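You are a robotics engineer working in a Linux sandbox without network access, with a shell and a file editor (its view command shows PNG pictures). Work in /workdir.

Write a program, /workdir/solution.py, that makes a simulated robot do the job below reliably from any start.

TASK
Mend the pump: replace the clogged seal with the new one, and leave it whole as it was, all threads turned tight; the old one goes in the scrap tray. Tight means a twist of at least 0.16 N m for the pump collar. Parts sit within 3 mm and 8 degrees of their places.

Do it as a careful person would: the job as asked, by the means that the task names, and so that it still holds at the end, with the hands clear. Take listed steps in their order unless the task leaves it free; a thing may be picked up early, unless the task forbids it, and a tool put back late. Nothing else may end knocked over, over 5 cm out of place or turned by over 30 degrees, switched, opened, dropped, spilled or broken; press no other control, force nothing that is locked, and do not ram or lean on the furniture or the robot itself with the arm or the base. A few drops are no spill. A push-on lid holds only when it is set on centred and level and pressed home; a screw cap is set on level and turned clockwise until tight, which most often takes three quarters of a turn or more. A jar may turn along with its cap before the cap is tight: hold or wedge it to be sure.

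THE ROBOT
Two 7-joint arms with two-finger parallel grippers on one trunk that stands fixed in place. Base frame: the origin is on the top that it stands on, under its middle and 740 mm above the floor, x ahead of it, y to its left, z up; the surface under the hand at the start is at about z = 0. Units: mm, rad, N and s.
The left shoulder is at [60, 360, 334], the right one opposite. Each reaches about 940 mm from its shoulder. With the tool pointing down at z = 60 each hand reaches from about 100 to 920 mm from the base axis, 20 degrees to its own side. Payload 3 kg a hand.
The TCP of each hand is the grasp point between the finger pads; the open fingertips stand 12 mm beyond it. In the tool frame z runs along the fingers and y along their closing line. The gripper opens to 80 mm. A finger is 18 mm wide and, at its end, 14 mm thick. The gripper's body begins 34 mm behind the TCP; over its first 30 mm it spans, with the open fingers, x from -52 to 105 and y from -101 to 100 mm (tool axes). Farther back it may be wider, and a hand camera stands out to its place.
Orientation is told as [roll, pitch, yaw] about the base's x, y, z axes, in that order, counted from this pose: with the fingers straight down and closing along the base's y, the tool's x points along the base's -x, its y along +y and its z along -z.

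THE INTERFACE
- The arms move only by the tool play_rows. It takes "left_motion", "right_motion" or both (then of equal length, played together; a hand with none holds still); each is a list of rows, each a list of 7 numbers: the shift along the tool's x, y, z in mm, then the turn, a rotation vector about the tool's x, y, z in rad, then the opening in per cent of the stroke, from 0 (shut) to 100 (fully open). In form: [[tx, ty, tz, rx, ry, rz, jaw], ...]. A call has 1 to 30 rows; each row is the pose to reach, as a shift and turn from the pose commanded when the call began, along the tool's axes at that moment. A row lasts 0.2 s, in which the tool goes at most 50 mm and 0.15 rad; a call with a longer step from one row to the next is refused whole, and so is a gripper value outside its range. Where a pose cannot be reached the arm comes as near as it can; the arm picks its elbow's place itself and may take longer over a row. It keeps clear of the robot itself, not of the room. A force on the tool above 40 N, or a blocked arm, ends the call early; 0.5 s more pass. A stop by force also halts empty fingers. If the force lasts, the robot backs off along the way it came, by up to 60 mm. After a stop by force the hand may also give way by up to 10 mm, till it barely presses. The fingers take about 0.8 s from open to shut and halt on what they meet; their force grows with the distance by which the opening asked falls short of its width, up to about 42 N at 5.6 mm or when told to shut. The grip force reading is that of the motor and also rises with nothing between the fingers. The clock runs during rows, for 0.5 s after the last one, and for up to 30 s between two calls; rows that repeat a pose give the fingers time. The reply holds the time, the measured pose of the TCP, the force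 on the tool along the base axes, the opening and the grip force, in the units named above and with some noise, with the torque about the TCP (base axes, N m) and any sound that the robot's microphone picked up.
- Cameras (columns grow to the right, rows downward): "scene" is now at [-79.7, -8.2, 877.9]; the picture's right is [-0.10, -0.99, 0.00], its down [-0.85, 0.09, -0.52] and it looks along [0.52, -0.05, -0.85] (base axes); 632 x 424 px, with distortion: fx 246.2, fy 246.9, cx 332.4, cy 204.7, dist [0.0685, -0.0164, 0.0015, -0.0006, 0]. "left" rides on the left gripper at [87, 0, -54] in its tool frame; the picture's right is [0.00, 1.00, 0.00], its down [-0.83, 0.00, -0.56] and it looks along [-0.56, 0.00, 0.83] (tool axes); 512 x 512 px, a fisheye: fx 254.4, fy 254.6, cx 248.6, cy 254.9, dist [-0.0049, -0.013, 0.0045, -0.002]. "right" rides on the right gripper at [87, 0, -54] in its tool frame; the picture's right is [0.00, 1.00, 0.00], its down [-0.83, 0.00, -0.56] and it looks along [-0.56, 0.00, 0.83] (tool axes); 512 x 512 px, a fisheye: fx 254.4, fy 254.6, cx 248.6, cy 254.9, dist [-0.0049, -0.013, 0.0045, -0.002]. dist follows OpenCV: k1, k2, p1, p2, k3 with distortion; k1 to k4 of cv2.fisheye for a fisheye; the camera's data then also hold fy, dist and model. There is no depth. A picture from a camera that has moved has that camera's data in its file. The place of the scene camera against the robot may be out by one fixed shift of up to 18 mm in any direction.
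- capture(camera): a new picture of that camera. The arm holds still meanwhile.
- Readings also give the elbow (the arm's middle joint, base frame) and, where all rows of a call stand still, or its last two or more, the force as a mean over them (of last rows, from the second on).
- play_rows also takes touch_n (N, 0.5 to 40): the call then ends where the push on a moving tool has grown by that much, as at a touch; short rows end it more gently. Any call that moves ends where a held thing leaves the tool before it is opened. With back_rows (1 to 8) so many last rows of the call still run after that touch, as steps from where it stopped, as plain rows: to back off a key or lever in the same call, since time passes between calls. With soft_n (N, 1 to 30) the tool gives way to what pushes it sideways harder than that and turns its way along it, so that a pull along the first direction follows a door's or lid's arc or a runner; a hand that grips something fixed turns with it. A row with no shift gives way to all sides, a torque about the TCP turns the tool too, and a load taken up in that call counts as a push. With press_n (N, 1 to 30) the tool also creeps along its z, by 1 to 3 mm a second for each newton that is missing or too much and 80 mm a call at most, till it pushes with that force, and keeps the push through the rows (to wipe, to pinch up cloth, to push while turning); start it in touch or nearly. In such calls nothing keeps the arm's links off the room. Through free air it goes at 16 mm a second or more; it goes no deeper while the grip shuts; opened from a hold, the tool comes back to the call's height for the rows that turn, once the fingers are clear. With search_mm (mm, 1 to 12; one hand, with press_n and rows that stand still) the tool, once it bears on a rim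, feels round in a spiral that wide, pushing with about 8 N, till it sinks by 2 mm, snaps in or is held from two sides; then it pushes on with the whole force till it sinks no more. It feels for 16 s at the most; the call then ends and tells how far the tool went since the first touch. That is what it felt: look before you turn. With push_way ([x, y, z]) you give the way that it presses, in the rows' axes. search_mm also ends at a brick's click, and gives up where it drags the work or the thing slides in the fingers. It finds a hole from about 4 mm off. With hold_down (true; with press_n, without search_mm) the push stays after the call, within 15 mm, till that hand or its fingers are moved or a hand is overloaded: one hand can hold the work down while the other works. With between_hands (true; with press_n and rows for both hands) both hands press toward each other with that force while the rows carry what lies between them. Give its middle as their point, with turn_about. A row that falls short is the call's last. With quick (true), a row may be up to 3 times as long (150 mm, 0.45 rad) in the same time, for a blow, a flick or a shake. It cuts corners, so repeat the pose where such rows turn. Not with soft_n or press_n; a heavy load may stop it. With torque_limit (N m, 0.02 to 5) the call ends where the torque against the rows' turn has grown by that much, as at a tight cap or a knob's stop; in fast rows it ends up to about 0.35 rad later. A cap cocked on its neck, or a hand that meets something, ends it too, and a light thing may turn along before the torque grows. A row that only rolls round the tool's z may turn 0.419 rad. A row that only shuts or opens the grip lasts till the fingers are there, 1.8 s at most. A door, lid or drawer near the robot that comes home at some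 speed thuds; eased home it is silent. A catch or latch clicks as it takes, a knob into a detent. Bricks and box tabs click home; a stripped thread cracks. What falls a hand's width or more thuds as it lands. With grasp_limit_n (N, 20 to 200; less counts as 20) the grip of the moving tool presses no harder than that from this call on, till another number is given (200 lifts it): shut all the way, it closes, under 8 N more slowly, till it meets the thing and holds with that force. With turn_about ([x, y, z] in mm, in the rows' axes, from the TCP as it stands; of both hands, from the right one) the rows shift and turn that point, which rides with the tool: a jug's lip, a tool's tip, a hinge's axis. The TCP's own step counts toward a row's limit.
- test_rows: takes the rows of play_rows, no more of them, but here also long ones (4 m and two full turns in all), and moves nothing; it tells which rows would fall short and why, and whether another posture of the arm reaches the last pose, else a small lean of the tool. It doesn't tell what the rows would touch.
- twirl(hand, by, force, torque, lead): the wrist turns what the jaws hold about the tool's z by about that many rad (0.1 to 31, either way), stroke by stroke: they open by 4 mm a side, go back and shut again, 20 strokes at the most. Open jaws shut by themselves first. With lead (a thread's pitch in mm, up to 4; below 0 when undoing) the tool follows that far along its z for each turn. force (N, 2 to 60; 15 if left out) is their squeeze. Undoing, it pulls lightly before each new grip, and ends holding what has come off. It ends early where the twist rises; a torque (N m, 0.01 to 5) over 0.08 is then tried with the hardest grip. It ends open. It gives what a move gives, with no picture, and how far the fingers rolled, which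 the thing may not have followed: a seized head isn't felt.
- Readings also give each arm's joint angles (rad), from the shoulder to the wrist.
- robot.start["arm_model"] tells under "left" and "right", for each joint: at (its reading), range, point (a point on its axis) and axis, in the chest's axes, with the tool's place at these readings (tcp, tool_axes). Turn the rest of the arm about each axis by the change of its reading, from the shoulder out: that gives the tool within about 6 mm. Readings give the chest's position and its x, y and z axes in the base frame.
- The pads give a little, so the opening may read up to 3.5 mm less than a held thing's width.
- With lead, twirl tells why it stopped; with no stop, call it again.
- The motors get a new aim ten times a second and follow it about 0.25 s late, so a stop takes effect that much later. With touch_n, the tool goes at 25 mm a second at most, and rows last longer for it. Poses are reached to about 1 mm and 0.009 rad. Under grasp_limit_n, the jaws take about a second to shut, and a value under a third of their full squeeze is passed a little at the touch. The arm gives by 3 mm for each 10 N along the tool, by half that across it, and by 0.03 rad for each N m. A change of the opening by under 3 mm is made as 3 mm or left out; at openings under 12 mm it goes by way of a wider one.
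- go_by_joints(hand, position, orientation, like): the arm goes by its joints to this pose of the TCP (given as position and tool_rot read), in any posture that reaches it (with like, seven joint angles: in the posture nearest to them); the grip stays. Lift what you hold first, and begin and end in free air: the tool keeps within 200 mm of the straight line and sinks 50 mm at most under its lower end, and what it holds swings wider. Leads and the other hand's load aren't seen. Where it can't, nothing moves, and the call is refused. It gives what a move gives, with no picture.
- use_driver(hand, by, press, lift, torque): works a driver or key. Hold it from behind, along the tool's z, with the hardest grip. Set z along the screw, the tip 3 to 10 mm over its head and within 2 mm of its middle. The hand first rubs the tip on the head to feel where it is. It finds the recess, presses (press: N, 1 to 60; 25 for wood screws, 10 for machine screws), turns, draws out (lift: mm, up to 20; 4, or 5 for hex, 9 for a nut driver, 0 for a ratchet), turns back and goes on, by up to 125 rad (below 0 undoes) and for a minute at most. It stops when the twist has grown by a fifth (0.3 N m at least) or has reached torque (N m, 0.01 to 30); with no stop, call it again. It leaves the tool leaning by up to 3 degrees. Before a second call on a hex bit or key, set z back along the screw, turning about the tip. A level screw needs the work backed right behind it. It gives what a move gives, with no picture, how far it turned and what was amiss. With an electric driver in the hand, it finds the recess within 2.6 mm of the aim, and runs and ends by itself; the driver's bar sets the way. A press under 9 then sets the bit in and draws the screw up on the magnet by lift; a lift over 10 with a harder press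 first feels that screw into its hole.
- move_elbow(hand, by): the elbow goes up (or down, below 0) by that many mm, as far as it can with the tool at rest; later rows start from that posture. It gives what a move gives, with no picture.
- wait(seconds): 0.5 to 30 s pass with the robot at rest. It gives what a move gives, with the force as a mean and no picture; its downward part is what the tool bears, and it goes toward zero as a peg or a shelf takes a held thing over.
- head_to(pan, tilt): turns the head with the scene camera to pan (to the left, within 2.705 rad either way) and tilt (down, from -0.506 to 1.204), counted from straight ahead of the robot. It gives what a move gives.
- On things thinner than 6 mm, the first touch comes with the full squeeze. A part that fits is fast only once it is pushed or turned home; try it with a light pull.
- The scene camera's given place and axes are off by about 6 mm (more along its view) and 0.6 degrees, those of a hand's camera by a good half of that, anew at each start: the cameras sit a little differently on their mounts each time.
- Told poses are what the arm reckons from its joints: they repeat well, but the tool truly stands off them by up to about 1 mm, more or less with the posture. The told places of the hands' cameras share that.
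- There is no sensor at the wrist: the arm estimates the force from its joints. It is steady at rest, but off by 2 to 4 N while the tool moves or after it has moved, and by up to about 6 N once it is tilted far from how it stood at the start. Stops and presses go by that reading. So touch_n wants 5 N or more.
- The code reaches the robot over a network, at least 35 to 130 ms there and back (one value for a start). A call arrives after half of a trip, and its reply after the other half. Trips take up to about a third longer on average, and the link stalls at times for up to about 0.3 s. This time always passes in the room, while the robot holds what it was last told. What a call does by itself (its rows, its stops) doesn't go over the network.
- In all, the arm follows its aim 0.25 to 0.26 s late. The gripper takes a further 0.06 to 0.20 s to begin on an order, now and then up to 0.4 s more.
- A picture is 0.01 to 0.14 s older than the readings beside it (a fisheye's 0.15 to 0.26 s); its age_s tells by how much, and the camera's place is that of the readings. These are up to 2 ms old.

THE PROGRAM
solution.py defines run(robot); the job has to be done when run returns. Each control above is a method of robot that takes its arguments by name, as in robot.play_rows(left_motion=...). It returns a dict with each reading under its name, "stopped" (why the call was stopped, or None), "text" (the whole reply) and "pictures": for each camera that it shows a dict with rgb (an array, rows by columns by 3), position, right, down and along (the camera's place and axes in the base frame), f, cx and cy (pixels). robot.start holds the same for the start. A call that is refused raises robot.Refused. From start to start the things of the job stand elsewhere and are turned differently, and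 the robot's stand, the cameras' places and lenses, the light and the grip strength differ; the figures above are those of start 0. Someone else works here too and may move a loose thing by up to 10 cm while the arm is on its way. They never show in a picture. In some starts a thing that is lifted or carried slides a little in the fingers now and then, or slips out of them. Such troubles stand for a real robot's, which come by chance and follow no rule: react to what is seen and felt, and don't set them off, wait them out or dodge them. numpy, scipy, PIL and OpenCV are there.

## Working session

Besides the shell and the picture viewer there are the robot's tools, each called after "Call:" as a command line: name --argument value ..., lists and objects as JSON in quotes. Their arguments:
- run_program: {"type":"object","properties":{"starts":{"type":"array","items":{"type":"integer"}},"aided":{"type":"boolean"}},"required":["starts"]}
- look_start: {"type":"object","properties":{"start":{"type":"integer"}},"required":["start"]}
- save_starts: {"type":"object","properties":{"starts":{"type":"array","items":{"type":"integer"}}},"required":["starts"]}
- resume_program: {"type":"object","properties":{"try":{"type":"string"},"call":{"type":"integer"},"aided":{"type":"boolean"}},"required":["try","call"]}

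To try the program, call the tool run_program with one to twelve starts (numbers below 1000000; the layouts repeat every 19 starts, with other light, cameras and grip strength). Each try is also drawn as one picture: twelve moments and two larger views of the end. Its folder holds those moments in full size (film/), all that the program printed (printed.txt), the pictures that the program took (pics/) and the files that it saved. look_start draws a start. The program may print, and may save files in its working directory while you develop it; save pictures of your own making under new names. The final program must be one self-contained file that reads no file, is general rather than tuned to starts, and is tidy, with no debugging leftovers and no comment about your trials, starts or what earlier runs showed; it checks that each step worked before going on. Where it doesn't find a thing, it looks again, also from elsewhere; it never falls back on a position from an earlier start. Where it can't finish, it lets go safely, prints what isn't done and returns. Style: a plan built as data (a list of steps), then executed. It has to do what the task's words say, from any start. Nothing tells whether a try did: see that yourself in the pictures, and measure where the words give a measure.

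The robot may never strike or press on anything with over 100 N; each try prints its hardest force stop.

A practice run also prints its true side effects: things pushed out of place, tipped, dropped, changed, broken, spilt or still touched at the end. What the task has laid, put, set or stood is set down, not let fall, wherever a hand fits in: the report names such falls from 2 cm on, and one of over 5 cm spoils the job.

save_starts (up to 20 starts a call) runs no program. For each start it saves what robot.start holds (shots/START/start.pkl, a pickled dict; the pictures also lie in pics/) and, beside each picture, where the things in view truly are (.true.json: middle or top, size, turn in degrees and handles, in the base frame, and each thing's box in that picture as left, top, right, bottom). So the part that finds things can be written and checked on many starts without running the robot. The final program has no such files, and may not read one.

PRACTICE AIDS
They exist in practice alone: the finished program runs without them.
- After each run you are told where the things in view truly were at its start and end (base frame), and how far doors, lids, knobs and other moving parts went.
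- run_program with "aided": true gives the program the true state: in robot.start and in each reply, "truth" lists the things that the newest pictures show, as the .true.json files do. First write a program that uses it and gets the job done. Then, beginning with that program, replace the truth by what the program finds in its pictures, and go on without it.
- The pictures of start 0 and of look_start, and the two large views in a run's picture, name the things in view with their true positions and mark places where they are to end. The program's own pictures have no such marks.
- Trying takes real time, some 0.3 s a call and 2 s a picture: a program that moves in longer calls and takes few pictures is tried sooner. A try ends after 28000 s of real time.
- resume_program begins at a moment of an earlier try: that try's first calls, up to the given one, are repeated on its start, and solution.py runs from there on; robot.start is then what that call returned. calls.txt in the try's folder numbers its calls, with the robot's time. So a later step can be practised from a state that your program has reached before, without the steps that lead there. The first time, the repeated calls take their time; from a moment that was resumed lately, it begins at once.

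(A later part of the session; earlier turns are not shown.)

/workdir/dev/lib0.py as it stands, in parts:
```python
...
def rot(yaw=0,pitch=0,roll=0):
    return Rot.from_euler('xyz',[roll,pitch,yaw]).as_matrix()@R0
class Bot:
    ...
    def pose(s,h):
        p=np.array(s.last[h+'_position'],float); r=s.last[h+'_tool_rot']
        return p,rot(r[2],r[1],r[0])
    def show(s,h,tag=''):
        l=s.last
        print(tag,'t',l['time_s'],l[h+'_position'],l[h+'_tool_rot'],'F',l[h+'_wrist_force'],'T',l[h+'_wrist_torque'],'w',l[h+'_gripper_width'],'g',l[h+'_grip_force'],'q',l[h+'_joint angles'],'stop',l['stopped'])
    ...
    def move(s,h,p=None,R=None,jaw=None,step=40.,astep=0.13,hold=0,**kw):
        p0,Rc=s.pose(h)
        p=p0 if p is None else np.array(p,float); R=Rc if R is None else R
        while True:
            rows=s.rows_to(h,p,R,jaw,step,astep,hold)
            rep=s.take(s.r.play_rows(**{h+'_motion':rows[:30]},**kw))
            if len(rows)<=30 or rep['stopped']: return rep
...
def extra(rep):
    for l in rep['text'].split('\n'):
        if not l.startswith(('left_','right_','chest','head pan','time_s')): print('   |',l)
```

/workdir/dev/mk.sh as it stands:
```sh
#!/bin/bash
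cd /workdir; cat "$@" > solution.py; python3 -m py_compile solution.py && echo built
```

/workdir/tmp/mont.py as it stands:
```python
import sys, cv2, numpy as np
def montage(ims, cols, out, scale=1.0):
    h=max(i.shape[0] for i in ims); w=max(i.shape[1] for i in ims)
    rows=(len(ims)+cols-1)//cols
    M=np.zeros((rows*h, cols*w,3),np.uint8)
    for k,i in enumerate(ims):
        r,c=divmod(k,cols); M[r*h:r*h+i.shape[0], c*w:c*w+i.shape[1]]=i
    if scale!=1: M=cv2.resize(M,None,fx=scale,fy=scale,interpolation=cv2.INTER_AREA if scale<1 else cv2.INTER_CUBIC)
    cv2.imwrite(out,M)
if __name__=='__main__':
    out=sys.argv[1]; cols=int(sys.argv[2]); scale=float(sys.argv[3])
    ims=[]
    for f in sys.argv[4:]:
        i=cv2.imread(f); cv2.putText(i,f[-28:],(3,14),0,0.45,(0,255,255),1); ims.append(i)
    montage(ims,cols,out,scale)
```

Call:
run_program --starts '[2]' --aided true

```text
start 2: the program ran to its end; ended at 32 s after 28 calls; force stops 0; side effects: mend jug was pushed out of place; mend head is still touched; picture: runs/004_start2/film.png
truly, at the start (base frame, mm): new seal middle [245.0, -29.0, 8.0], turned -154.0 degrees; pump collar middle [170.0, 100.0, 100.0], turned -90.0 degrees; pump head middle [152.0, 100.0, 154.0], turned -90.0 degrees; scrap tray top [205.0, -137.0, 4.0], turned 97.0 degrees; pump leaflet middle [434.0, 31.0, 133.0], turned -85.0 degrees; scrap tray middle [205.0, -137.0, 13.0], turned 97.0 degrees
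truly, at the end (base frame, mm): new seal middle [245.0, -29.0, 8.0], turned -154.0 degrees; pump collar middle [170.0, 100.0, 124.0], turned -90.0 degrees; pump head middle [152.0, 99.0, 209.0], turned -90.0 degrees; scrap tray top [205.0, -137.0, 4.0], turned 97.0 degrees; green paint jug middle [170.0, 100.0, 69.0], turned -90.0 degrees; pump leaflet middle [434.0, 31.0, 133.0], turned -85.0 degrees; scrap tray middle [205.0, -137.0, 13.0], turned 97.0 degrees
.02, -0.17, -0.01] w 33.9 g 30.7 q [0.548, 0.051, 0.782, 2.487, -0.07, 0.613, 1.388] stop None
   | right joints allow a turn about the tool's z of: [0.698, -5.76]
pull t 27.9 [170.8, 99.4, 176.8] [0.005, -0.005, -0.002] F [-1.1, -1.0, -1.3] T [0.06, -0.11, 0.03] w 33.9 g 30.6 q [0.548, 0.045, 0.782, 2.487, -0.063, 0.616, 1.382] stop None
   | right joints allow a turn about the tool's z of: [0.698, -5.76]
pull t 29.3 [170.6, 99.5, 178.7] [0.005, -0.005, -0.002] F [-1.0, -1.8, -0.6] T [0.16, -0.1, 0.01] w 33.9 g 30.6 q [0.548, 0.038, 0.784, 2.487, -0.054, 0.621, 1.377] stop None
   | right joints allow a turn about the tool's z of: [0.698, -5.76]
pull t 30.7 [170.5, 99.7, 180.6] [0.005, -0.005, -0.002] F [-1.4, -1.6, -0.9] T [0.23, -0.23, -0.04] w 33.9 g 31.0 q [0.548, 0.033, 0.784, 2.485, -0.047, 0.627, 1.372] stop None
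   | right joints allow a turn about the tool's z of: [0.698, -5.76]
    {'name': 'new seal', 'centre': [245.0, -29.0, 8.0], 'size': [26.0, 26.0, 16.0], 'yaw': -154.0, 'tilt': 0, 'foot_top_z': [0.0, 16.0]}
    {'name': 'pump collar', 'centre': [170.0, 100.0, 100.0], 'size': [43.0, 43.0, 40.0], 'yaw': -90.0, 'tilt': 0, 'foot_top_z': [80.0, 120.0]}
    {'name': 'pump head', 'centre': [153.0, 99.0, 178.0], 'size': [34.0, 69.0, 22.0], 'yaw': -90.0, 'tilt': 0, 'foot_top_z': [167.0, 189.0]}
    {'name': 'green paint jug', 'centre': [170.0, 100.0, 46.0], 'size': [110.0, 110.0, 92.0], 'yaw': -90.0, 'tilt': 0, 'foot_top_z': [0.0, 92.0]}
    {'name': 'pump leaflet', 'centre': [434.0, 31.0, 133.0], 'size': [420.0, 193.0, 265.0], 'yaw': -85.0, 'tilt': 0, 'foot_top_z': [0.0, 265.0]}
 t 31.9 [169.6, 99.1, 211.5] [0.001, -0.004, 0.0] F [-1.2, -0.8, -11.4] T [0.08, -0.09, 0.01] w 33.9 g 31.2 q [0.555, -0.063, 0.785, 2.468, 0.063, 0.716, 1.292] stop None
    {'name': 'new seal', 'centre': [245.0, -29.0, 8.0], 'size': [26.0, 26.0, 16.0], 'yaw': -154.0, 'tilt': 0, 'foot_top_z': [0.0, 16.0]}
    {'name': 'pump collar', 'centre': [170.0, 100.0, 124.0], 'size': [43.0, 43.0, 40.0], 'yaw': -90.0, 'tilt': 0, 'foot_top_z': [104.0, 144.0]}
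    {'name': 'pump head', 'centre': [152.0, 99.0, 209.0], 'size': [34.0, 69.0, 22.0], 'yaw': -90.0, 'tilt': 0, 'foot_top_z': [198.0, 220.0]}
    {'name': 'green paint jug', 'centre': [170.0, 100.0, 70.0], 'size': [110.0, 110.0, 92.0], 'yaw': -90.0, 'tilt': 0, 'foot_top_z': [23.0, 116.0]}
    {'name': 'pump leaflet', 'centre': [434.0, 31.0, 133.0], 'size': [420.0, 193.0, 265.0], 'yaw': -85.0, 'tilt': 0, 'foot_top_z': [0.0, 265.0]}
```

```bash
cd /workdir/runs/004_start2; grep -v "joints allow" printed.txt | cut -c1-200 | head -24; cat calls.txt | tr '\n' ';'; cd /workdir; cat > tmp/hm.py <<'EOF'
import cv2,glob,sys
sys.path.insert(0,'tmp')
from mont import montage
run=glob.glob('runs/'+sys.argv[1]+'*')[0]
cols=int(sys.argv[2]); sc=float(sys.argv[3])
fs=[f for f in sorted(glob.glob(run+'/pics/*.png')) if '/000_' not in f]
if len(sys.argv)>4: fs=eval('fs['+sys.argv[4]+']')
ims=[]
for f in fs:
    i=cv2.imread(f)
    if 'scene' not in f: i=cv2.rotate(i,cv2.ROTATE_180)
    cv2.putText(i,f.split('/')[-1][:-4],(3,14),0,0.5,(0,255,255),1); ims.append(i)
montage(ims,cols,'tmp/m1.png',sc)
EOF
python3 tmp/hm.py 004 3 1
```

```text
 t 5.7 [259.7, -60.3, 349.9] [0.0, 0.0, 0.0] F [-0.1, -1.0, 0.6] T [0.22, 0.03, -0.02] w 80.1 g 0.1 q [0.574, -0.648, 0.365, 2.597, 0.236, 1.171, 0.777] stop None
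 t 7.5 [169.6, 100.3, 260.3] [-0.004, 0.0, 0.0] F [-0.6, -1.2, 0.4] T [0.1, -0.01, 0.05] w 80.1 g 0.1 q [0.572, -0.173, 0.757, 2.412, 0.154, 0.866, 1.222] stop None
 t 8.8 [170.6, 100.3, 199.9] [0.007, 0.001, 0.0] F [-1.7, -1.7, 2.2] T [0.14, -0.18, -0.01] w 80.1 g 0.0 q [0.546, -0.023, 0.789, 2.471, 0.033, 0.681, 1.311] stop None
 t 10.5 [170.0, 99.9, 156.7] [-0.004, 0.003, 0.0] F [-0.8, -1.4, -0.7] T [0.16, -0.1, 0.07] w 50.0 g 0.1 q [0.557, 0.117, 0.764, 2.484, -0.143, 0.583, 1.44] stop None
 t 11.7 [169.9, 99.9, 156.7] [-0.004, -0.005, 0.0] F [-0.9, -1.7, -1.0] T [0.22, -0.1, 0.08] w 50.0 g 0.0 q [0.56, 0.115, 0.763, 2.485, -0.157, 0.581, 1.452] stop None
closed t 12.8 [170.0, 99.8, 156.7] [0.005, -0.005, -0.002] F [-0.2, -1.8, 0.6] T [0.18, -0.03, 0.03] w 33.9 g 31.1 q [0.559, 0.112, 0.763, 2.492, -0.152, 0.567, 1.447] stop None
 t 13.9 [170.0, 99.8, 156.7] [0.005, -0.005, -0.002] F [-0.1, -1.6, 0.5] T [0.17, -0.03, 0.03] w 33.9 g 31.0 q [0.559, 0.112, 0.763, 2.492, -0.152, 0.567, 1.449] stop None
pull t 15.3 [170.1, 99.8, 159.1] [0.005, -0.005, -0.002] F [-0.4, -1.2, -0.8] T [0.09, -0.05, -0.06] w 33.9 g 30.9 q [0.557, 0.105, 0.766, 2.492, -0.141, 0.572, 1.44] stop None
pull t 16.7 [169.9, 99.8, 160.8] [0.005, -0.005, -0.002] F [-0.7, -1.9, -0.7] T [0.2, -0.05, -0.03] w 33.9 g 30.9 q [0.555, 0.098, 0.768, 2.492, -0.133, 0.578, 1.435] stop None
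pull t 18.1 [169.8, 99.8, 163.1] [0.005, -0.005, -0.002] F [-0.7, -0.4, -1.4] T [0.06, -0.15, 0.02] w 33.9 g 30.4 q [0.555, 0.091, 0.771, 2.491, -0.122, 0.583, 1.428] stop None
pull t 19.5 [169.8, 99.7, 165.1] [0.005, -0.005, -0.002] F [-1.2, -0.7, -1.8] T [-0.01, -0.18, 0.03] w 33.9 g 31.1 q [0.553, 0.084, 0.773, 2.491, -0.115, 0.586, 1.421] stop None
pull t 20.9 [169.6, 99.7, 167.2] [0.005, -0.005, -0.002] F [-0.9, -1.7, -2.5] T [0.13, -0.12, -0.01] w 33.9 g 30.7 q [0.553, 0.077, 0.775, 2.491, -0.105, 0.592, 1.414] stop None
pull t 22.3 [169.8, 99.8, 168.8] [0.005, -0.005, -0.002] F [-0.8, -1.6, -2.1] T [0.12, -0.04, -0.08] w 33.9 g 30.7 q [0.552, 0.072, 0.777, 2.491, -0.096, 0.597, 1.408] stop None
pull t 23.7 [169.6, 99.8, 170.9] [0.005, -0.005, -0.002] F [-1.2, -1.9, -1.2] T [0.11, -0.12, -0.04] w 33.9 g 30.8 q [0.552, 0.063, 0.78, 2.489, -0.087, 0.602, 1.401] stop None
pull t 25.1 [170.7, 99.9, 172.8] [0.005, -0.005, -0.002] F [-1.3, -1.4, -1.3] T [0.0, -0.21, 0.01] w 33.9 g 31.2 q [0.55, 0.058, 0.78, 2.489, -0.08, 0.607, 1.395] stop None
pull t 26.5 [170.7, 99.5, 175.0] [0.005, -0.005, -0.002] F [-1.6, -0.8, -1.4] T [0.02, -0.17, -0.01] w 33.9 g 30.7 q [0.548, 0.051, 0.782, 2.487, -0.07, 0.613, 1.388] stop None
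pull t 27.9 [170.8, 99.4, 176.8] [0.005, -0.005, -0.002] F [-1.1, -1.0, -1.3] T [0.06, -0.11, 0.03] w 33.9 g 30.6 q [0.548, 0.045, 0.782, 2.487, -0.063, 0.616, 1.382] stop None
pull t 29.3 [170.6, 99.5, 178.7] [0.005, -0.005, -0.002] F [-1.0, -1.8, -0.6] T [0.16, -0.1, 0.01] w 33.9 g 30.6 q [0.548, 0.038, 0.784, 2.487, -0.054, 0.621, 1.377] stop None
pull t 30.7 [170.5, 99.7, 180.6] [0.005, -0.005, -0.002] F [-1.4, -1.6, -0.9] T [0.23, -0.23, -0.04] w 33.9 g 31.0 q [0.548, 0.033, 0.784, 2.485, -0.047, 0.627, 1.372] stop None
    {'name': 'new seal', 'centre': [245.0, -29.0, 8.0], 'size': [26.0, 26.0, 16.0], 'yaw': -154.0, 'tilt': 0, 'foot_top_z': [0.0, 16.0]}
    {'name': 'pump collar', 'centre': [170.0, 100.0, 100.0], 'size': [43.0, 43.0, 40.0], 'yaw': -90.0, 'tilt': 0, 'foot_top_z': [80.0, 120.0]}
    {'name': 'pump head', 'centre': [153.0, 99.0, 178.0], 'size': [34.0, 69.0, 22.0], 'yaw': -90.0, 'tilt': 0, 'foot_top_z': [167.0, 189.0]}
    {'name': 'green paint jug', 'centre': [170.0, 100.0, 46.0], 'size': [110.0, 110.0, 92.0], 'yaw': -90.0, 'tilt': 0, 'foot_top_z': [0.0, 92.0]}
    {'name': 'pump leaflet', 'centre': [434.0, 31.0, 133.0], 'size': [420.0, 193.0, 265.0], 'yaw': -85.0, 'tilt': 0, 'foot_top_z': [0.0, 265.0]}
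1 0.8 s play_rows;2 1.9 s play_rows;3 3.3 s play_rows;4 5.7 s play_rows;5 7.5 s play_rows;6 8.8 s play_rows;7 8.9 s capture;8 10.5 s play_rows;9 11.7 s play_rows;10 11.8 s capture;11 12.8 s play_rows;12 13.9 s wait;13 13.9 s capture;14 15.3 s play_rows;15 16.7 s play_rows;16 18.1 s play_rows;17 19.5 s play_rows;18 20.9 s play_rows;19 22.3 s play_rows;20 23.7 s play_rows;21 25.1 s play_rows;22 26.5 s play_rows;23 27.9 s play_rows;24 29.3 s play_rows;25 30.7 s play_rows;26 30.7 s capture;27 31.9 s play_rows;28 32.0 s capture;
```

View /workdir/tmp/m1.png

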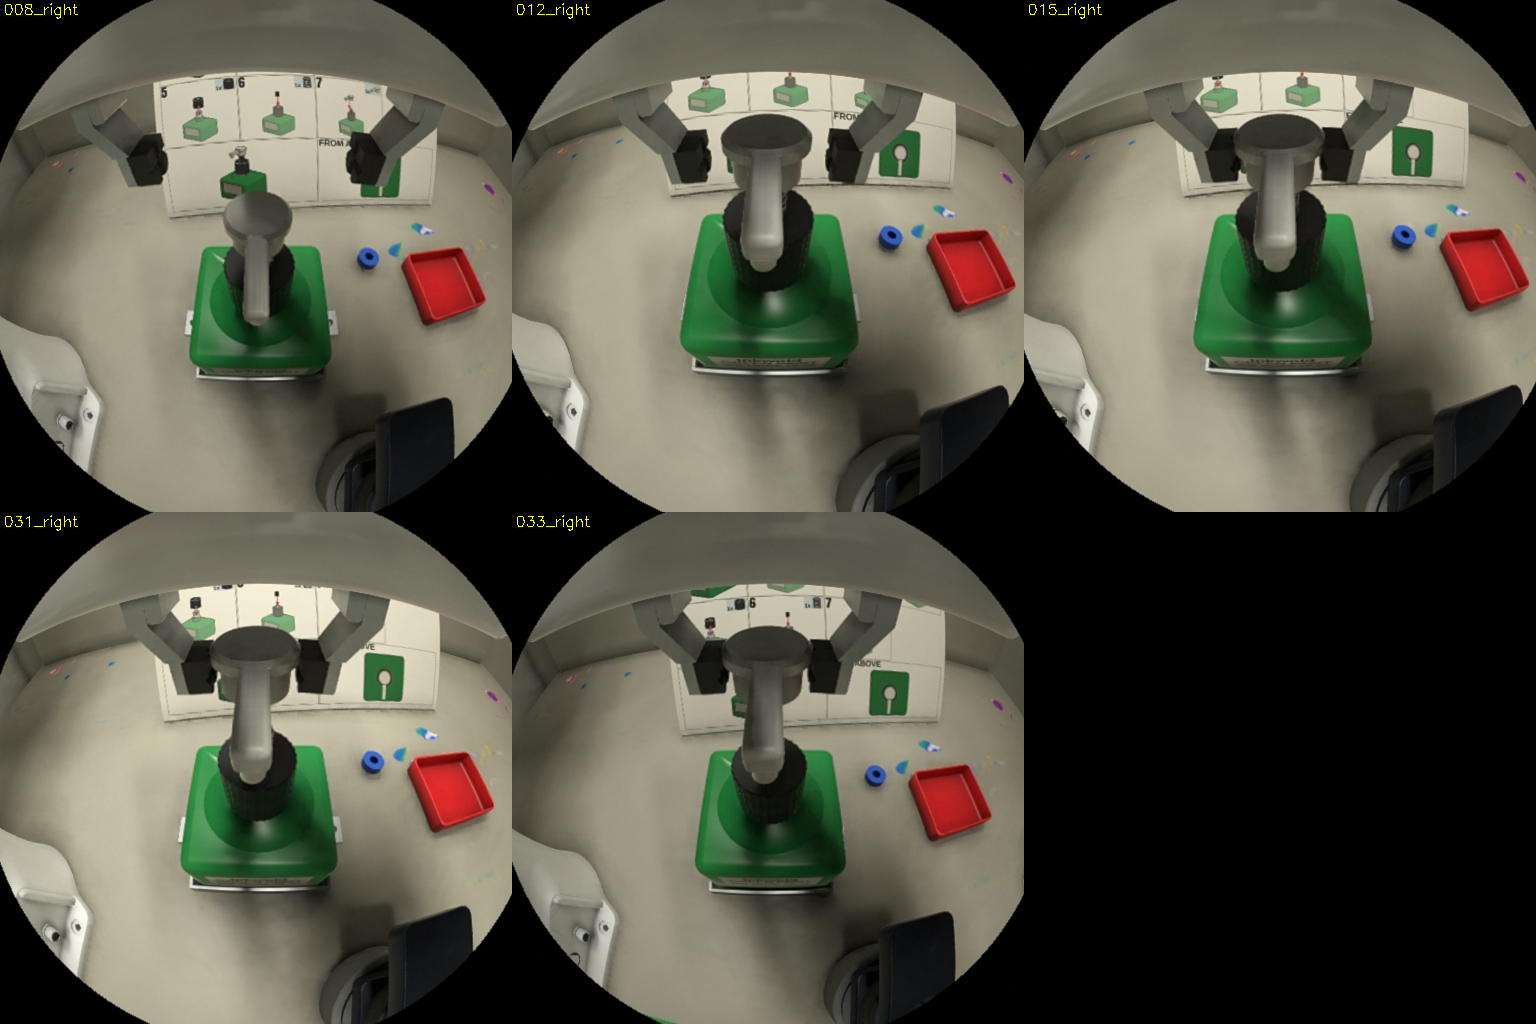

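```bash
cd /workdir; cat > dev/cam.py <<'EOF'
import json, numpy as np, cv2, glob
def load(f):
    d=json.load(open(f[:-4]+'.json'))
    d={k:(np.array(v,float) if isinstance(v,list) else v) for k,v in d.items()}
    d['rgb']=cv2.imread(f)[:,:,::-1].copy(); return d
def axes(c): return np.array([c['right'],c['down'],c['along']])
def K(c): return np.array([[c['f'],0,c['cx']],[0,c['fy'],c['cy']],[0,0,1.]])
def project(c,P):
    P=np.asarray(P,float); sh=P.shape[:-1]
    q=(P.reshape(-1,3)-c['position'])@axes(c).T; k=c['dist']
    if c['model']=='fisheye':
        r=np.hypot(q[:,0],q[:,1])+1e-9; t=np.arctan2(r,q[:,2]); t2=t*t
        s=t*(1+t2*(k[0]+t2*(k[1]+t2*(k[2]+t2*k[3]))))/r; x,y=q[:,0]*s,q[:,1]*s
    else:
        a,b=q[:,0]/q[:,2],q[:,1]/q[:,2]; r2=a*a+b*b; s=1+r2*(k[0]+r2*(k[1]+r2*k[4]))
        x=a*s+2*k[2]*a*b+k[3]*(r2+2*a*a); y=b*s+k[2]*(r2+2*b*b)+2*k[3]*a*b
    return np.stack([c['f']*x+c['cx'],c['fy']*y+c['cy']],-1).reshape(*sh,2)
def ray(c,uv):
    uv=np.asarray(uv,float).reshape(-1,1,2)
    if c['model']=='fisheye': n=cv2.fisheye.undistortPoints(uv,K(c),c['dist'])
    else: n=cv2.undistortPoints(uv,K(c),c['dist'])
    n=n.reshape(-1,2); d=np.c_[n,np.ones(len(n))]@axes(c)
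    return d/np.linalg.norm(d,axis=1,keepdims=True)
def onplane(c,uv,z):
    d=ray(c,uv); return c['position']+d*((z-c['position'][2])/d[:,2])[:,None]
def tri(obs):
    A=np.zeros((3,3)); b=np.zeros(3)
    for c,uv in obs:
        d=ray(c,uv)[0]; M=np.eye(3)-np.outer(d,d); A+=M; b+=M@c['position']
    return np.linalg.solve(A,b)
def plane_view(c,o,u,v,W,H,s):
    a,b=np.meshgrid(np.arange(int(W/s))*s,np.arange(int(H/s))*s)
    P=np.array(o,float)+a[...,None]*np.array(u,float)+b[...,None]*np.array(v,float)
    m=project(c,P).astype(np.float32)
    return cv2.remap(c['rgb'],m[...,0],m[...,1],cv2.INTER_CUBIC)[:,:,::-1].copy()
def grid(im,x0,y0,s,step,sx=1,sy=1):
    H,W=im.shape[:2]
    for i in range(0,W):
        v=x0+sx*i*s
        if abs(v/step-round(v/step))<s/step/2: cv2.line(im,(i,0),(i,H),(0,200,255),1) if False else [cv2.circle(im,(i,j),0,(0,200,255),1) for j in range(0,H,4)]; cv2.putText(im,str(int(round(v))),(i+2,12),0,0.35,(0,255,255),1)
    for j in range(0,H):
        v=y0+sy*j*s
        if abs(v/step-round(v/step))<s/step/2: [cv2.circle(im,(i,j),0,(0,200,255),1) for i in range(0,W,4)]; cv2.putText(im,str(int(round(v))),(2,j-2),0,0.35,(0,255,255),1)
    return im
EOF
python3 - <<'EOF'
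import sys; sys.path[:0]=['dev','tmp']
from cam import *; from mont import montage
c=load('runs/003_start2/pics/051_left.png'); print(c['position'])
# vertical plane y=0 seen from the left camera
a=grid(plane_view(c,[-200,0,350],[1,0,0],[0,0,-1],400,380,0.5),-200,350,0.5,50,1,-1)
c2=load('runs/003_start2/pics/000_scene.png')
b=grid(plane_view(c2,[750,800,0],[0,-1,0],[-1,0,0],1500,950,1.4),800,750,1.4,100,-1,-1)
montage([a,b],2,'tmp/m1.png')
EOF
```

```text
[169.3 185.7 253.8]
```

View /workdir/tmp/m1.png

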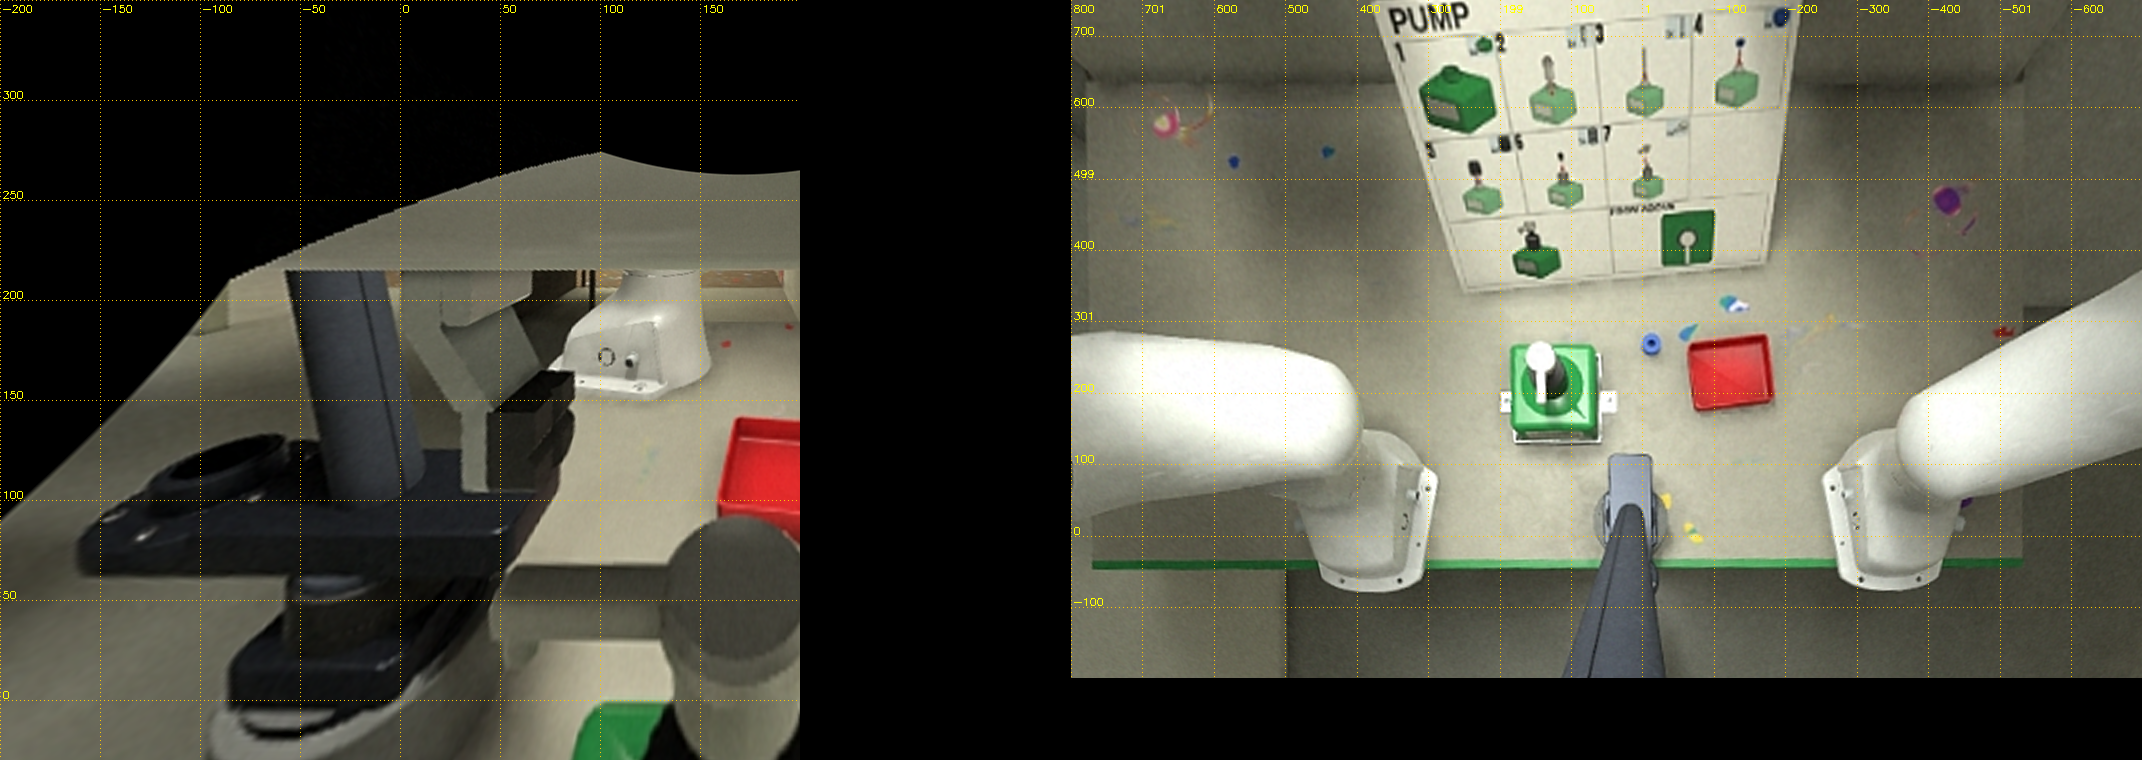

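```bash
cd /workdir; cat > dev/kin.py <<'EOF'
import numpy as np, math
from scipy.spatial.transform import Rotation as Rot
def turn(a,t):
    x,y,z=a; c,s=math.cos(t),math.sin(t); C=1-c
    return np.array([[c+x*x*C,x*y*C-z*s,x*z*C+y*s],[y*x*C+z*s,c+y*y*C,y*z*C-x*s],[z*x*C-y*s,z*y*C+x*s,c+z*z*C]])
class Arm:
    def __init__(s,m,chest):
        s.at=np.array(m['at']); s.rng=np.array(m['range']); s.pt=np.array(m['point'])+chest
        s.ax=np.array(m['axis']); s.ax/=np.linalg.norm(s.ax,axis=1,keepdims=True)
        s.tcp=np.array(m['tcp'])+chest; s.R=Rot.from_matrix(np.array(m['tool_axes']).T).as_matrix()
    def fk(s,q):
        R=np.eye(3); t=np.zeros(3); P=np.empty((7,3)); A=np.empty((7,3))
        for i in range(7):
            P[i]=R@s.pt[i]+t; A[i]=R@s.ax[i]
            R=R@turn(s.ax[i],q[i]-s.at[i]); t=P[i]-R@s.pt[i]
        return R@s.tcp+t,R@s.R,P,A
    def ik(s,p,R,q,margin=0.08,it=60):
        q=np.array(q,float); lo,hi=s.rng[:,0]+margin,s.rng[:,1]-margin
        for _ in range(it):
            t,Q,P,A=s.fk(q); E=R@Q.T
            w=np.array([E[2,1]-E[1,2],E[0,2]-E[2,0],E[1,0]-E[0,1]])/2; n=np.linalg.norm(w)
            ang=math.atan2(n,(np.trace(E)-1)/2)
            e=np.r_[(p-t)/300,w*ang/max(n,1e-9)]
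            if np.abs(e).max()<1e-3: return q
            J=np.vstack([np.cross(A,t-P).T/300,A.T])
            for _ in range(2):
                d=J.T@np.linalg.solve(J@J.T+1e-3*np.eye(6),e)
                bad=((q<=lo)&(d<0))|((q>=hi)&(d>0))
                if not bad.any(): break
                J[:,bad]=0
            q=np.clip(q+d*min(1,0.4/max(np.abs(d).max(),1e-9)),lo,hi)
        return None
    def balls(s,q):
        t,R,P,A=s.fk(q); out=[]
        def cap(a,b,r,n): out.extend([*(a+(b-a)*k/max(n-1,1)),r] for k in range(n))
        cap(P[1],P[2],62,6); cap(P[3]-55*A[3],P[3]+55*A[3],60,3)
        ax=(P[4]-P[3]); d=A[4]*np.sign(A[4]@ax)
        cap(P[4]-384*d,P[4]-200*d,60,4)
        for sg in (1,-1): cap(P[4]-200*d+sg*35*A[5],P[4]+sg*65*A[5],45,5)
        cap(P[4],P[4],55,1)
        cap(t-R[:,2]*140,t-R[:,2]*225,50,3)
        na=len(out)
        loc=[(0,y,z,32) for y in (-70,-35,0,35,70) for z in (-62,-80)]+[(87,0,-58,24),(55,0,-75,22)]+[(0,y,z,14) for y in (-35,35) for z in (-25,)]
        for x,y,z,r in loc: out.append([*(t+R@[x,y,z]),r])
        return np.array(out),na
def box_dist(B,c,half,yaw=0):
    d=(B[:,:3]-c)@turn([0,0,1],yaw); e=np.abs(d)-half
    return np.linalg.norm(np.maximum(e,0),axis=1)+np.minimum(e.max(1),0)-B[:,3]
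def seg_dist(B,a,b,r):
    a=np.array(a,float); b=np.array(b,float); t=np.clip((B[:,:3]-a)@(b-a)/((b-a)@(b-a)),0,1)
    return np.linalg.norm(B[:,:3]-a-t[:,None]*(b-a),axis=1)-r-B[:,3]
def leaflet_dist(B,c,yaw):
    d=(B[:,:3]-[c[0],c[1],0])@turn([0,0,1],yaw+math.pi/2)
    n=np.array([-265,0,186.]); n/=np.linalg.norm(n)
    e=np.c_[(d-[-96,0,0])@n,np.abs(d[:,1])-210,d[:,2]-265,d[:,0]-96]
    return np.linalg.norm(np.maximum(e,0),axis=1)+np.minimum(e.max(1),0)-B[:,3]
def post_dist(B):
    return np.min([box_dist(B,[-35,0,55],[100,28,55]),seg_dist(B,[-10,0,0],[-10,0,30],50),seg_dist(B,[-15,0,100],[-120,0,850],25)],0)
def base_dist(B,sy):
    return np.min([box_dist(B,[20,sy*360,40],[115,95,40]),seg_dist(B,[50,sy*360,60],[60,sy*360,120],80),seg_dist(B,[60,sy*360,100],[60,sy*360,333],75)],0)
EOF
cat > dev/lay.py <<'EOF'
import json,pickle,glob
def layout(i):
    T={}
    for f in glob.glob(f'shots/{i}/pics/*.true.json'):
        for t in json.load(open(f))['things']:
            if 'top' in t: T['tray']=(t['top'][:2],t['yaw'])
            else: T[t['name']]=(t['centre'][:2],t['yaw'])
    return dict(jug=T['pump collar'][0],seal=T['new seal'][0],tray=T['tray'],leaf=T['pump leaflet'])
def start(i): return pickle.load(open(f'shots/{i}/start.pkl','rb'))
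EOF
cat > tmp/s1.py <<'EOF'
import sys; sys.path[:0]=['dev']
from kin import *; from lay import *
R0=np.diag([-1.,1,-1])
st=start(0); arms={h:Arm(st['arm_model'][h],np.array([0,0,334.])) for h in ('left','right')}
rng=np.random.default_rng(0)
L=arms['left']
for i in (6,4,3,0,2,1,10):
    la=layout(i); J=np.array(la['jug']); print(i,la)
    for tilt in (45,60,75):
      for up in (0,1):
        s=''
        for az in range(0,360,15):
            a=math.radians(az); t=math.radians(tilt); o=np.array([math.cos(a),math.sin(a),0])
            z=-(o*math.sin(t)+np.array([0,0,math.cos(t)])); x=o*math.cos(t)-np.array([0,0,math.sin(t)])
            if up: x=-x
            R=np.c_[x,np.cross(z,x),z]; p=np.r_[J,88]+o*40
            best=-99
            for k in range(8):
                q=L.ik(p,R,rng.uniform(L.rng[:,0],L.rng[:,1])*[.7,.7,.5,0,1,.6,1]+[0,0,0,2.6,0,0,0])
                if q is None: continue
                B,na=L.balls(q)
                m=min(leaflet_dist(B,la['leaf'][0],math.radians(la['leaf'][1])).min(),post_dist(B).min(),base_dist(B[13:],1).min(),base_dist(B,-1).min(),(B[:,2]-B[:,3]).min())
                best=max(best,m)
            s+=f'{best:4.0f}' if best>-99 else '   .'
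        print(' ',tilt,'up' if up else 'dn',s)
print('       ',''.join(f'{a:4d}' for a in range(0,360,15)))
EOF
time python3 tmp/s1.py
```

```text
6 {'jug': [120.0, 200.0], 'seal': [140.0, -11.0], 'tray': ([150.0, -120.0], -90.0), 'leaf': ([324.0, 182.0], -94.0)}
  45 dn  -13  -7   . -26 -44   .   .   .   .   .   . -40   .   .  27 -14 -13  15  39  39  39  16  -1 -11
  45 up   18  27   . -30 -44   .   .   .   .   .   . -40   .   .  27 -14 -13 -26  50  39  45  43  35  21
  60 dn  -37 -27  -5   .   . -69 -65   .   .   . -67   .   .  13  18 -37 -43   2  18   .  18   6 -19 -34
  60 up  -37 -27  -5   .   . -70 -65   .   . -65 -66   .   .  13  24 -37   .   2  24  22  33   9 -19 -34
  75 dn  -87 -76 -51 -20   .   .   .   .   .   .   . -43 -15  -5  -5 -31 -49 -32  -5  -5  -5 -36 -66 -84
  75 up  -87 -76 -52 -20   .   .   .   .   .   .   .   . -15   1   7 -31 -49 -33   7  12   5 -36 -66 -84
4 {'jug': [70.0, 150.0], 'seal': [119.0, 24.0], 'tray': ([100.0, -170.0], -90.0), 'leaf': ([281.0, 241.0], -92.0)}
  45 dn  -10   .   . -21   .   .   .   .   . -16  -1   .   .   3  -3 -39 -58 -40 -19  -0  -6  -2   3  -8
  45 up   21   . -27 -31   .   .   .   .   . -16  -1   .  10   3  -3 -39 -58 -16 -17  -0  -6  -2  20  25
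  60 dn  -35 -27   . -67 -33   .   .   . -30 -27   .  13  18  -3 -15 -44 -59 -31 -19 -16 -21  -8 -13 -31
  60 up  -35 -27   .   . -34   .   .   . -40 -26   .  13  21  -3 -35 -33 -59 -49 -12 -16 -21  -8 -13 -31
  75 dn  -85 -76 -53   .   . -65   . -82 -37   .  -8  -5  -5  -8 -29 -36 -73 -36 -35 -33 -31  -6 -41 -80
  75 up  -85 -76 -53   .   . -62   . -82 -37   .  -8   0  19  -8 -29 -36 -73 -36 -35 -33 -32 -12 -41 -80
3 {'jug': [170.0, 150.0], 'seal': [162.0, -59.0], 'tray': ([166.0, -143.0], -180.0), 'leaf': ([359.0, 87.0], -93.0)}
  45 dn  -23 -18  -4   .   6  10   .   .   .   .   .  13   6  17 -15 -10  10  28 -54  35  30   7 -10 -21
  45 up    8  16  32   .  -0  10   .   .   .   .   .  13 -14  17 -15 -10  32  28  23  35  37  33  26  11
  60 dn  -48 -39 -17   5   .  -0   .   .   .   .  -4 -20   .   4 -42 -39   4   8   9  18  18  -3 -27 -44
  60 up  -48 -39 -17  18   .  -0 -14   .   .   .  -4   5   .   4 -42 -39   4   8   9  32  23   1 -27 -44
  75 dn  -81 -88 -64 -12  -5   . -19   .   . -83 -23   .  -5  -6 -37 -42 -28  -5  -5  -5  -5 -44 -75 -86
  75 up  -81 -88 -64 -12   2   . -69 -74   . -72   .   .  19  -6 -37 -42 -32  -4   3  25  -2 -44 -75 -86
0 {'jug': [120.0, 100.0], 'seal': [139.0, -52.0], 'tray': ([150.0, -220.0], -90.0), 'leaf': ([409.0, 199.0], -87.0)}
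  45 dn   44  44  44  40  39   .   .   .   .  19  26   2 -10 -17 -59 -51 -30 -10 -10  -8  10  36  44  44
  45 up   91  71  52  37  39   .   .   .   .  19   .   . -10 -17 -59 -38 -28 -10 -10  -8  10  36  63  88
  60 dn   18  18  18 -12  18   0   .   .   .  17  18  -2 -23 -23 -55 -47 -50 -23 -23 -17  10  18  18  18
  60 up   35  39  44  -2  20   0   .   .   .  17  27  -2 -23 -23 -55 -43 -27 -23 -23 -17  10  40  66  44
  75 dn  -14 -10  -5  -5 -13   . -65   .   . -22   .  -5 -30 -38 -57 -47 -33 -38 -38 -19  -5  -5  -5  -5
  75 up  -14 -10   8  15 -13  -2 -65   . -76   7   .  -2 -30 -38 -57 -57 -33 -38 -38 -19  12  44  21  -4
2 {'jug': [170.0, 100.0], 'seal': [245.0, -29.0], 'tray': ([205.0, -137.0], 97.0), 'leaf': ([434.0, 31.0], -85.0)}
  45 dn   30  32  41  41  44  44   .   .   .   .  26   .  -2 -25 -42 -20   9  -4   9  31  44  44  44  37
  45 up   61  63  76  54  46  50   .   .   .   .  -8   3  -1 -25 -42   1   9  -4   9  31  57  85  85  71
  60 dn    6   8  18  18  17  18 -12   .   . -16  18  -2 -17 -27 -57 -21 -10 -16   4   .  18  18  18  16
  60 up    6   8  23  49  22  32 -12   .   . -65 -24  -2 -17 -27 -57 -22 -10 -16   4  30  60  61  40  16
  75 dn  -44 -42 -25  -5  -5  -5 -17   .   . -85  -5  -5 -34 -27 -66 -55 -27 -25  -5  -5  -5  -5  -7 -32
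  75 up  -44 -42 -25  22  20   2 -17 -80 -83 -37  22  -2 -30 -27 -67 -36 -27 -25   3  31  62  27  -7 -32
1 {'jug': [170.0, 50.0], 'seal': [207.0, -168.0], 'tray': ([200.0, -270.0], -90.0), 'leaf': ([367.0, 84.0], -87.0)}
  45 dn  -18 -15  -5  12  35  44  21   .   .   7 -10  -9 -25 -62 -31  -7 -10  -5  10   .  43  21   . -12
  45 up   13  17  31  38  42  52  31   .   .   7 -10  -9 -24 -62 -16  -7 -10  -5  10  34  46  39  37  21
  60 dn  -43 -39 -22   3  18  18   8   .   .   . -19 -23 -25 -70 -35 -22 -23 -16   7  18  18  11 -54 -34
  60 up  -43 -39 -22   6  29  42   8   .   .   8 -20 -23 -31 -70 -41 -22 -23 -16   7  37  34  20 -12 -48
  75 dn  -88 -88 -70 -39  -5  -5  -5 -50 -39  -5 -21 -38 -33 -55 -52 -33 -38 -20  -5  -5  -5 -23 -59 -82
  75 up  -87 -88 -70 -39   3  30  -5 -50 -37 -74 -21 -38 -43 -55 -55 -33 -38 -20   9  32  20 -23 -59 -82
10 {'jug': [170.0, -50.0], 'seal': [69.0, -179.0], 'tray': ([233.0, -218.0], 75.0), 'leaf': ([451.0, -108.0], -104.0)}
  45 dn   44  44  43  44  44  34  10  -5 -10  -7 -31 -62 -25 -14 -10 -55  13 -25  31  43  44  44  43  44
  45 up   90  92  92  89  62  35  10  -5 -10  -7 -15 -62 -25 -28 -10   7  13   6  31  75  86  92  91  74
  60 dn   18  18  18  18  18  18   8   . -23 -22 -35 -70 -39 -50 -20   8 -18 -28   8  18  18  18  18  18
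  60 up   35  53  83  87  67  37   7   . -23 -22 -26 -70 -39 -51 -20   8 -18 -28   8  49  70  56  37  29
  75 dn  -14  -5  -5  -5  -5  -5  -5 -20 -38 -33 -33 -55 -33 -38 -21  -5 -37 -50  -5  -5  -5  -5 -12 -20
  75 up  -14   6  39  72  72  41   9 -20 -38 -33 -33 -55 -55 -76 -21 -10 -37 -50  -5  42  44  10 -12 -20
           0  15  30  45  60  75  90 105 120 135 150 165 180 195 210 225 240 255 270 285 300 315 330 345
real	0m54.277s
user	0m53.905s
sys	0m0.031s
```

```bash
cd /workdir; cat >> dev/lib0.py <<'EOF'
def lean(az,tilt,up=False):
    a=math.radians(az); t=math.radians(tilt); o=np.array([math.cos(a),math.sin(a),0])
    z=-(o*math.sin(t)+np.array([0,0,math.cos(t)])); x=o*math.cos(t)-np.array([0,0,math.sin(t)])
    if up: x=-x
    return np.c_[x,np.cross(z,x),z],o
EOF
cat > dev/e3.py <<'EOF'
def run(robot):
    b=Bot(robot)
    for h in ('left','right'):
        p,R=b.pose(h); b.move(h,[p[0],p[1],400])
    J=np.array([170.,100.])
    R,o=lean(60,45)
    b.move('left',[380,380,400],rot(-1.0)); b.show('left')
    b.move('left',[330,330,330],rot(-2.09)); b.show('left')
    rep=b.move('left',np.r_[J,85]+o*30-R[:,2]*230,R); b.show('left'); extra(rep)
    h='right'
    b.move(h,[260,-60,350],rot(0)); b.show(h)
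    b.move(h,[*J,240],rot(0)); b.show(h)
    b.move(h,[*J,190],rot(0),hold=2); b.show(h); b.cap('left')
    b.move(h,[*J,190],rot(1.05),hold=2); b.show(h); b.cap('left')
    b.move(h,[*J,190],rot(2.62),hold=2); b.show(h); b.cap('left')
    b.move(h,[*J,190],rot(3.4),hold=2); b.show(h); b.cap('left')
    b.move(h,[*J,190],rot(4.19),hold=2); b.show(h); b.cap('left')
    rep=b.move('left',np.r_[J,85]+o*30-R[:,2]*150,R,hold=2); b.show('left'); extra(rep); b.cap('left'); b.cap('right')
    rep=b.move('left',np.r_[J,85]+o*30-R[:,2]*60,R,hold=2); b.show('left'); extra(rep); b.cap('left'); b.cap('right'); b.cap('scene')
    rep=robot.test_rows(left_motion=[[0,0,10*k,0,0,0,100] for k in range(1,9)]); print(rep)
EOF
dev/mk.sh dev/lib0.py dev/e3.py
```

```text
built
```

Call:
run_program --starts '[2]' --aided true

```text
start 2: the program ran to its end; ended at 30 s after 25 calls; force stops 0; side effects: none; picture: runs/005_start2/film.png
truly, at the start (base frame, mm): new seal middle [245.0, -29.0, 8.0], turned -154.0 degrees; pump collar middle [170.0, 100.0, 100.0], turned -90.0 degrees; pump head middle [152.0, 100.0, 154.0], turned -90.0 degrees; scrap tray top [205.0, -137.0, 4.0], turned 97.0 degrees; pump leaflet middle [434.0, 31.0, 133.0], turned -85.0 degrees; scrap tray middle [205.0, -137.0, 13.0], turned 97.0 degrees
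truly, at the end (base frame, mm): pump plunger middle [170.0, 100.0, 105.0], turned -90.0 degrees; new seal middle [245.0, -29.0, 8.0], turned -154.0 degrees; pump spring middle [170.0, 100.0, 131.0], turned -90.0 degrees; pump collar middle [170.0, 100.0, 100.0], turned -90.0 degrees; pump head middle [152.0, 100.0, 154.0], turned -90.0 degrees; scrap tray top [205.0, -137.0, 4.0], turned 97.0 degrees; green paint jug middle [170.0, 100.0, 46.0], turned -90.0 degrees; pump leaflet middle [434.0, 31.0, 133.0], turned -85.0 degrees; scrap tray middle [205.0, -137.0, 13.0], turned 97.0 degrees
] w 80.1 g 0.0 q [0.545, 0.007, 0.789, 2.475, 0.002, 0.663, -2.066] stop None
 t 25.6 [170.1, 99.7, 190.3] [-0.002, 0.003, -2.09] F [-0.3, -0.4, 0.6] T [0.1, -0.06, 0.12] w 80.1 g 0.1 q [0.546, 0.003, 0.789, 2.478, -0.005, 0.656, -2.855] stop None
 t 28.2 [238.2, 218.1, 190.0] [-0.007, -0.786, -2.095] F [-1.2, 3.0, -1.9] T [-0.18, -0.04, 0.03] w 80.1 g 0.1 q [-0.81, -1.059, 1.056, 3.03, 1.251, 1.866, -2.819] stop None
   | left joints allow a turn about the tool's z of: [0.698, 0.0]
 t 29.1 [238.1, 218.2, 189.9] [-0.007, -0.786, -2.095] F [-1.2, 3.1, -1.9] T [-0.18, -0.04, 0.02] w 80.1 g 0.0 q [-0.808, -1.059, 1.054, 3.03, 1.253, 1.866, -2.819] stop None
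   | left hand out of reach, approached as far as the arm can: row 1 (row 1: the arm would meet the robot's body; short by 30.0 mm and 0.0 rad)
   | left joints allow a turn about the tool's z of: [0.698, 0.0]
{'stopped': None, 'text': "left hand would fall short: row 1, 2, 3, 4, 5, 6, 7, 8 (row 1: the arm would meet the robot's body; short by 10.0 mm and 0.0 rad; another posture of the arm reaches the last pose)", 'left hand would fall short': "row 1, 2, 3, 4, 5, 6, 7, 8 (row 1: the arm would meet the robot's body; short by 10.0 mm and 0.0 rad; another posture of the arm reaches the last pose)", 'truth': [{'name': 'pump plunger', 'centre': [170.0, 100.0, 105.0], 'size': [18.0, 18.0, 94.0], 'yaw': -90.0, 'tilt': 0, 'foot_top_z': [58.0, 152.0]}, {'name': 'new seal', 'centre': [245.0, -29.0, 8.0], 'size': [26.0, 26.0, 16.0], 'yaw': -154.0, 'tilt': 0, 'foot_top_z': [0.0, 16.0]}, {'name': 'pump spring', 'centre': [170.0, 100.0, 131.0], 'size': [18.0, 18.0, 22.0], 'yaw': -90.0, 'tilt': 0, 'foot_top_z': [120.0, 142.0]}, {'name': 'pump collar', 'centre': [170.0, 100.0, 100.0], 'size': [43.0, 43.0, 40.0], 'yaw': -90.0, 'tilt': 0, 'foot_top_z': [80.0, 120.0]}, {'name': 'pump head', 'centre': [152.0, 100.0, 154.0], 'size': [34.0, 69.0, 22.0], 'yaw': -90.0, 'tilt': 0, 'foot_top_z': [143.0, 165.0]}, {'name': 'scrap tray', 'top': [205.0, -137.0, 4.0], 'size': [100.0, 80.0], 'yaw': 97.0}, {'name': 'green paint jug', 'centre': [170.0, 100.0, 46.0], 'size': [110.0, 110.0, 92.0], 'yaw': -90.0, 'tilt': 0, 'foot_top_z': [0.0, 92.0]}, {'name': 'pump leaflet', 'centre': [434.0, 31.0, 133.0], 'size': [420.0, 193.0, 265.0], 'yaw': -85.0, 'tilt': 0, 'foot_top_z': [0.0, 265.0]}, {'name': 'scrap tray', 'centre': [205.0, -137.0, 13.0], 'size': [110.0, 90.0, 25.0], 'yaw': 97.0, 'tilt': 0, 'foot_top_z':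 [0.0, 25.0]}], 'pictures': {}}
```

```bash
cd /workdir; head -8 runs/005_start2/printed.txt | cut -c1-250; python3 tmp/hm.py 005 3 1.2 "0:9"
```

```text
 t 4.2 [379.7, 379.4, 399.7] [0.004, -0.005, -1.002] F [1.0, 1.2, -1.0] T [-0.11, -0.03, -0.05] w 80.1 g 0.1 q [0.215, -0.792, -0.218, 2.581, -0.157, 1.339, -0.904] stop None
 t 6.6 [329.5, 330.6, 330.3] [-0.007, 0.002, -2.088] F [0.6, -0.3, -1.2] T [-0.07, -0.06, 0.02] w 80.1 g 0.0 q [0.499, -0.99, -0.346, 2.836, -0.302, 1.286, -1.695] stop None
 t 8.6 [266.6, 265.9, 247.7] [0.004, -0.793, -2.094] F [-0.4, 1.9, -1.7] T [-0.03, -0.06, 0.02] w 80.1 g 0.1 q [0.637, -0.944, -0.846, 3.012, 0.086, 1.199, -1.972] stop None
   | left joints allow a turn about the tool's z of: [2.269, -5.411]
 t 10.9 [260.0, -60.3, 349.4] [0.0, 0.0, 0.0] F [0.0, -2.9, -0.3] T [0.39, 0.06, 0.01] w 80.1 g 0.0 q [0.574, -0.646, 0.365, 2.595, 0.234, 1.169, 0.777] stop None
 t 12.7 [169.2, 100.4, 240.3] [-0.004, 0.0, 0.0] F [-1.3, -3.6, -0.9] T [0.39, -0.13, 0.07] w 80.1 g 0.0 q [0.564, -0.127, 0.771, 2.433, 0.122, 0.808, 1.248] stop None
 t 14.1 [171.3, 100.3, 190.2] [0.006, 0.002, 0.0] F [-0.4, -0.8, 1.3] T [0.09, -0.11, -0.05] w 80.1 g 0.1 q [0.545, 0.007, 0.789, 2.477, -0.003, 0.654, 1.335] stop None
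 t 17.0 [169.8, 99.8, 189.6] [-0.002, 0.002, 1.051] F [-0.8, -0.6, 0.1] T [0.04, -0.11, 0.07] w 80.1 g 0.2 q [0.546, 0.009, 0.791, 2.475, -0.012, 0.661, 0.295] stop None
```

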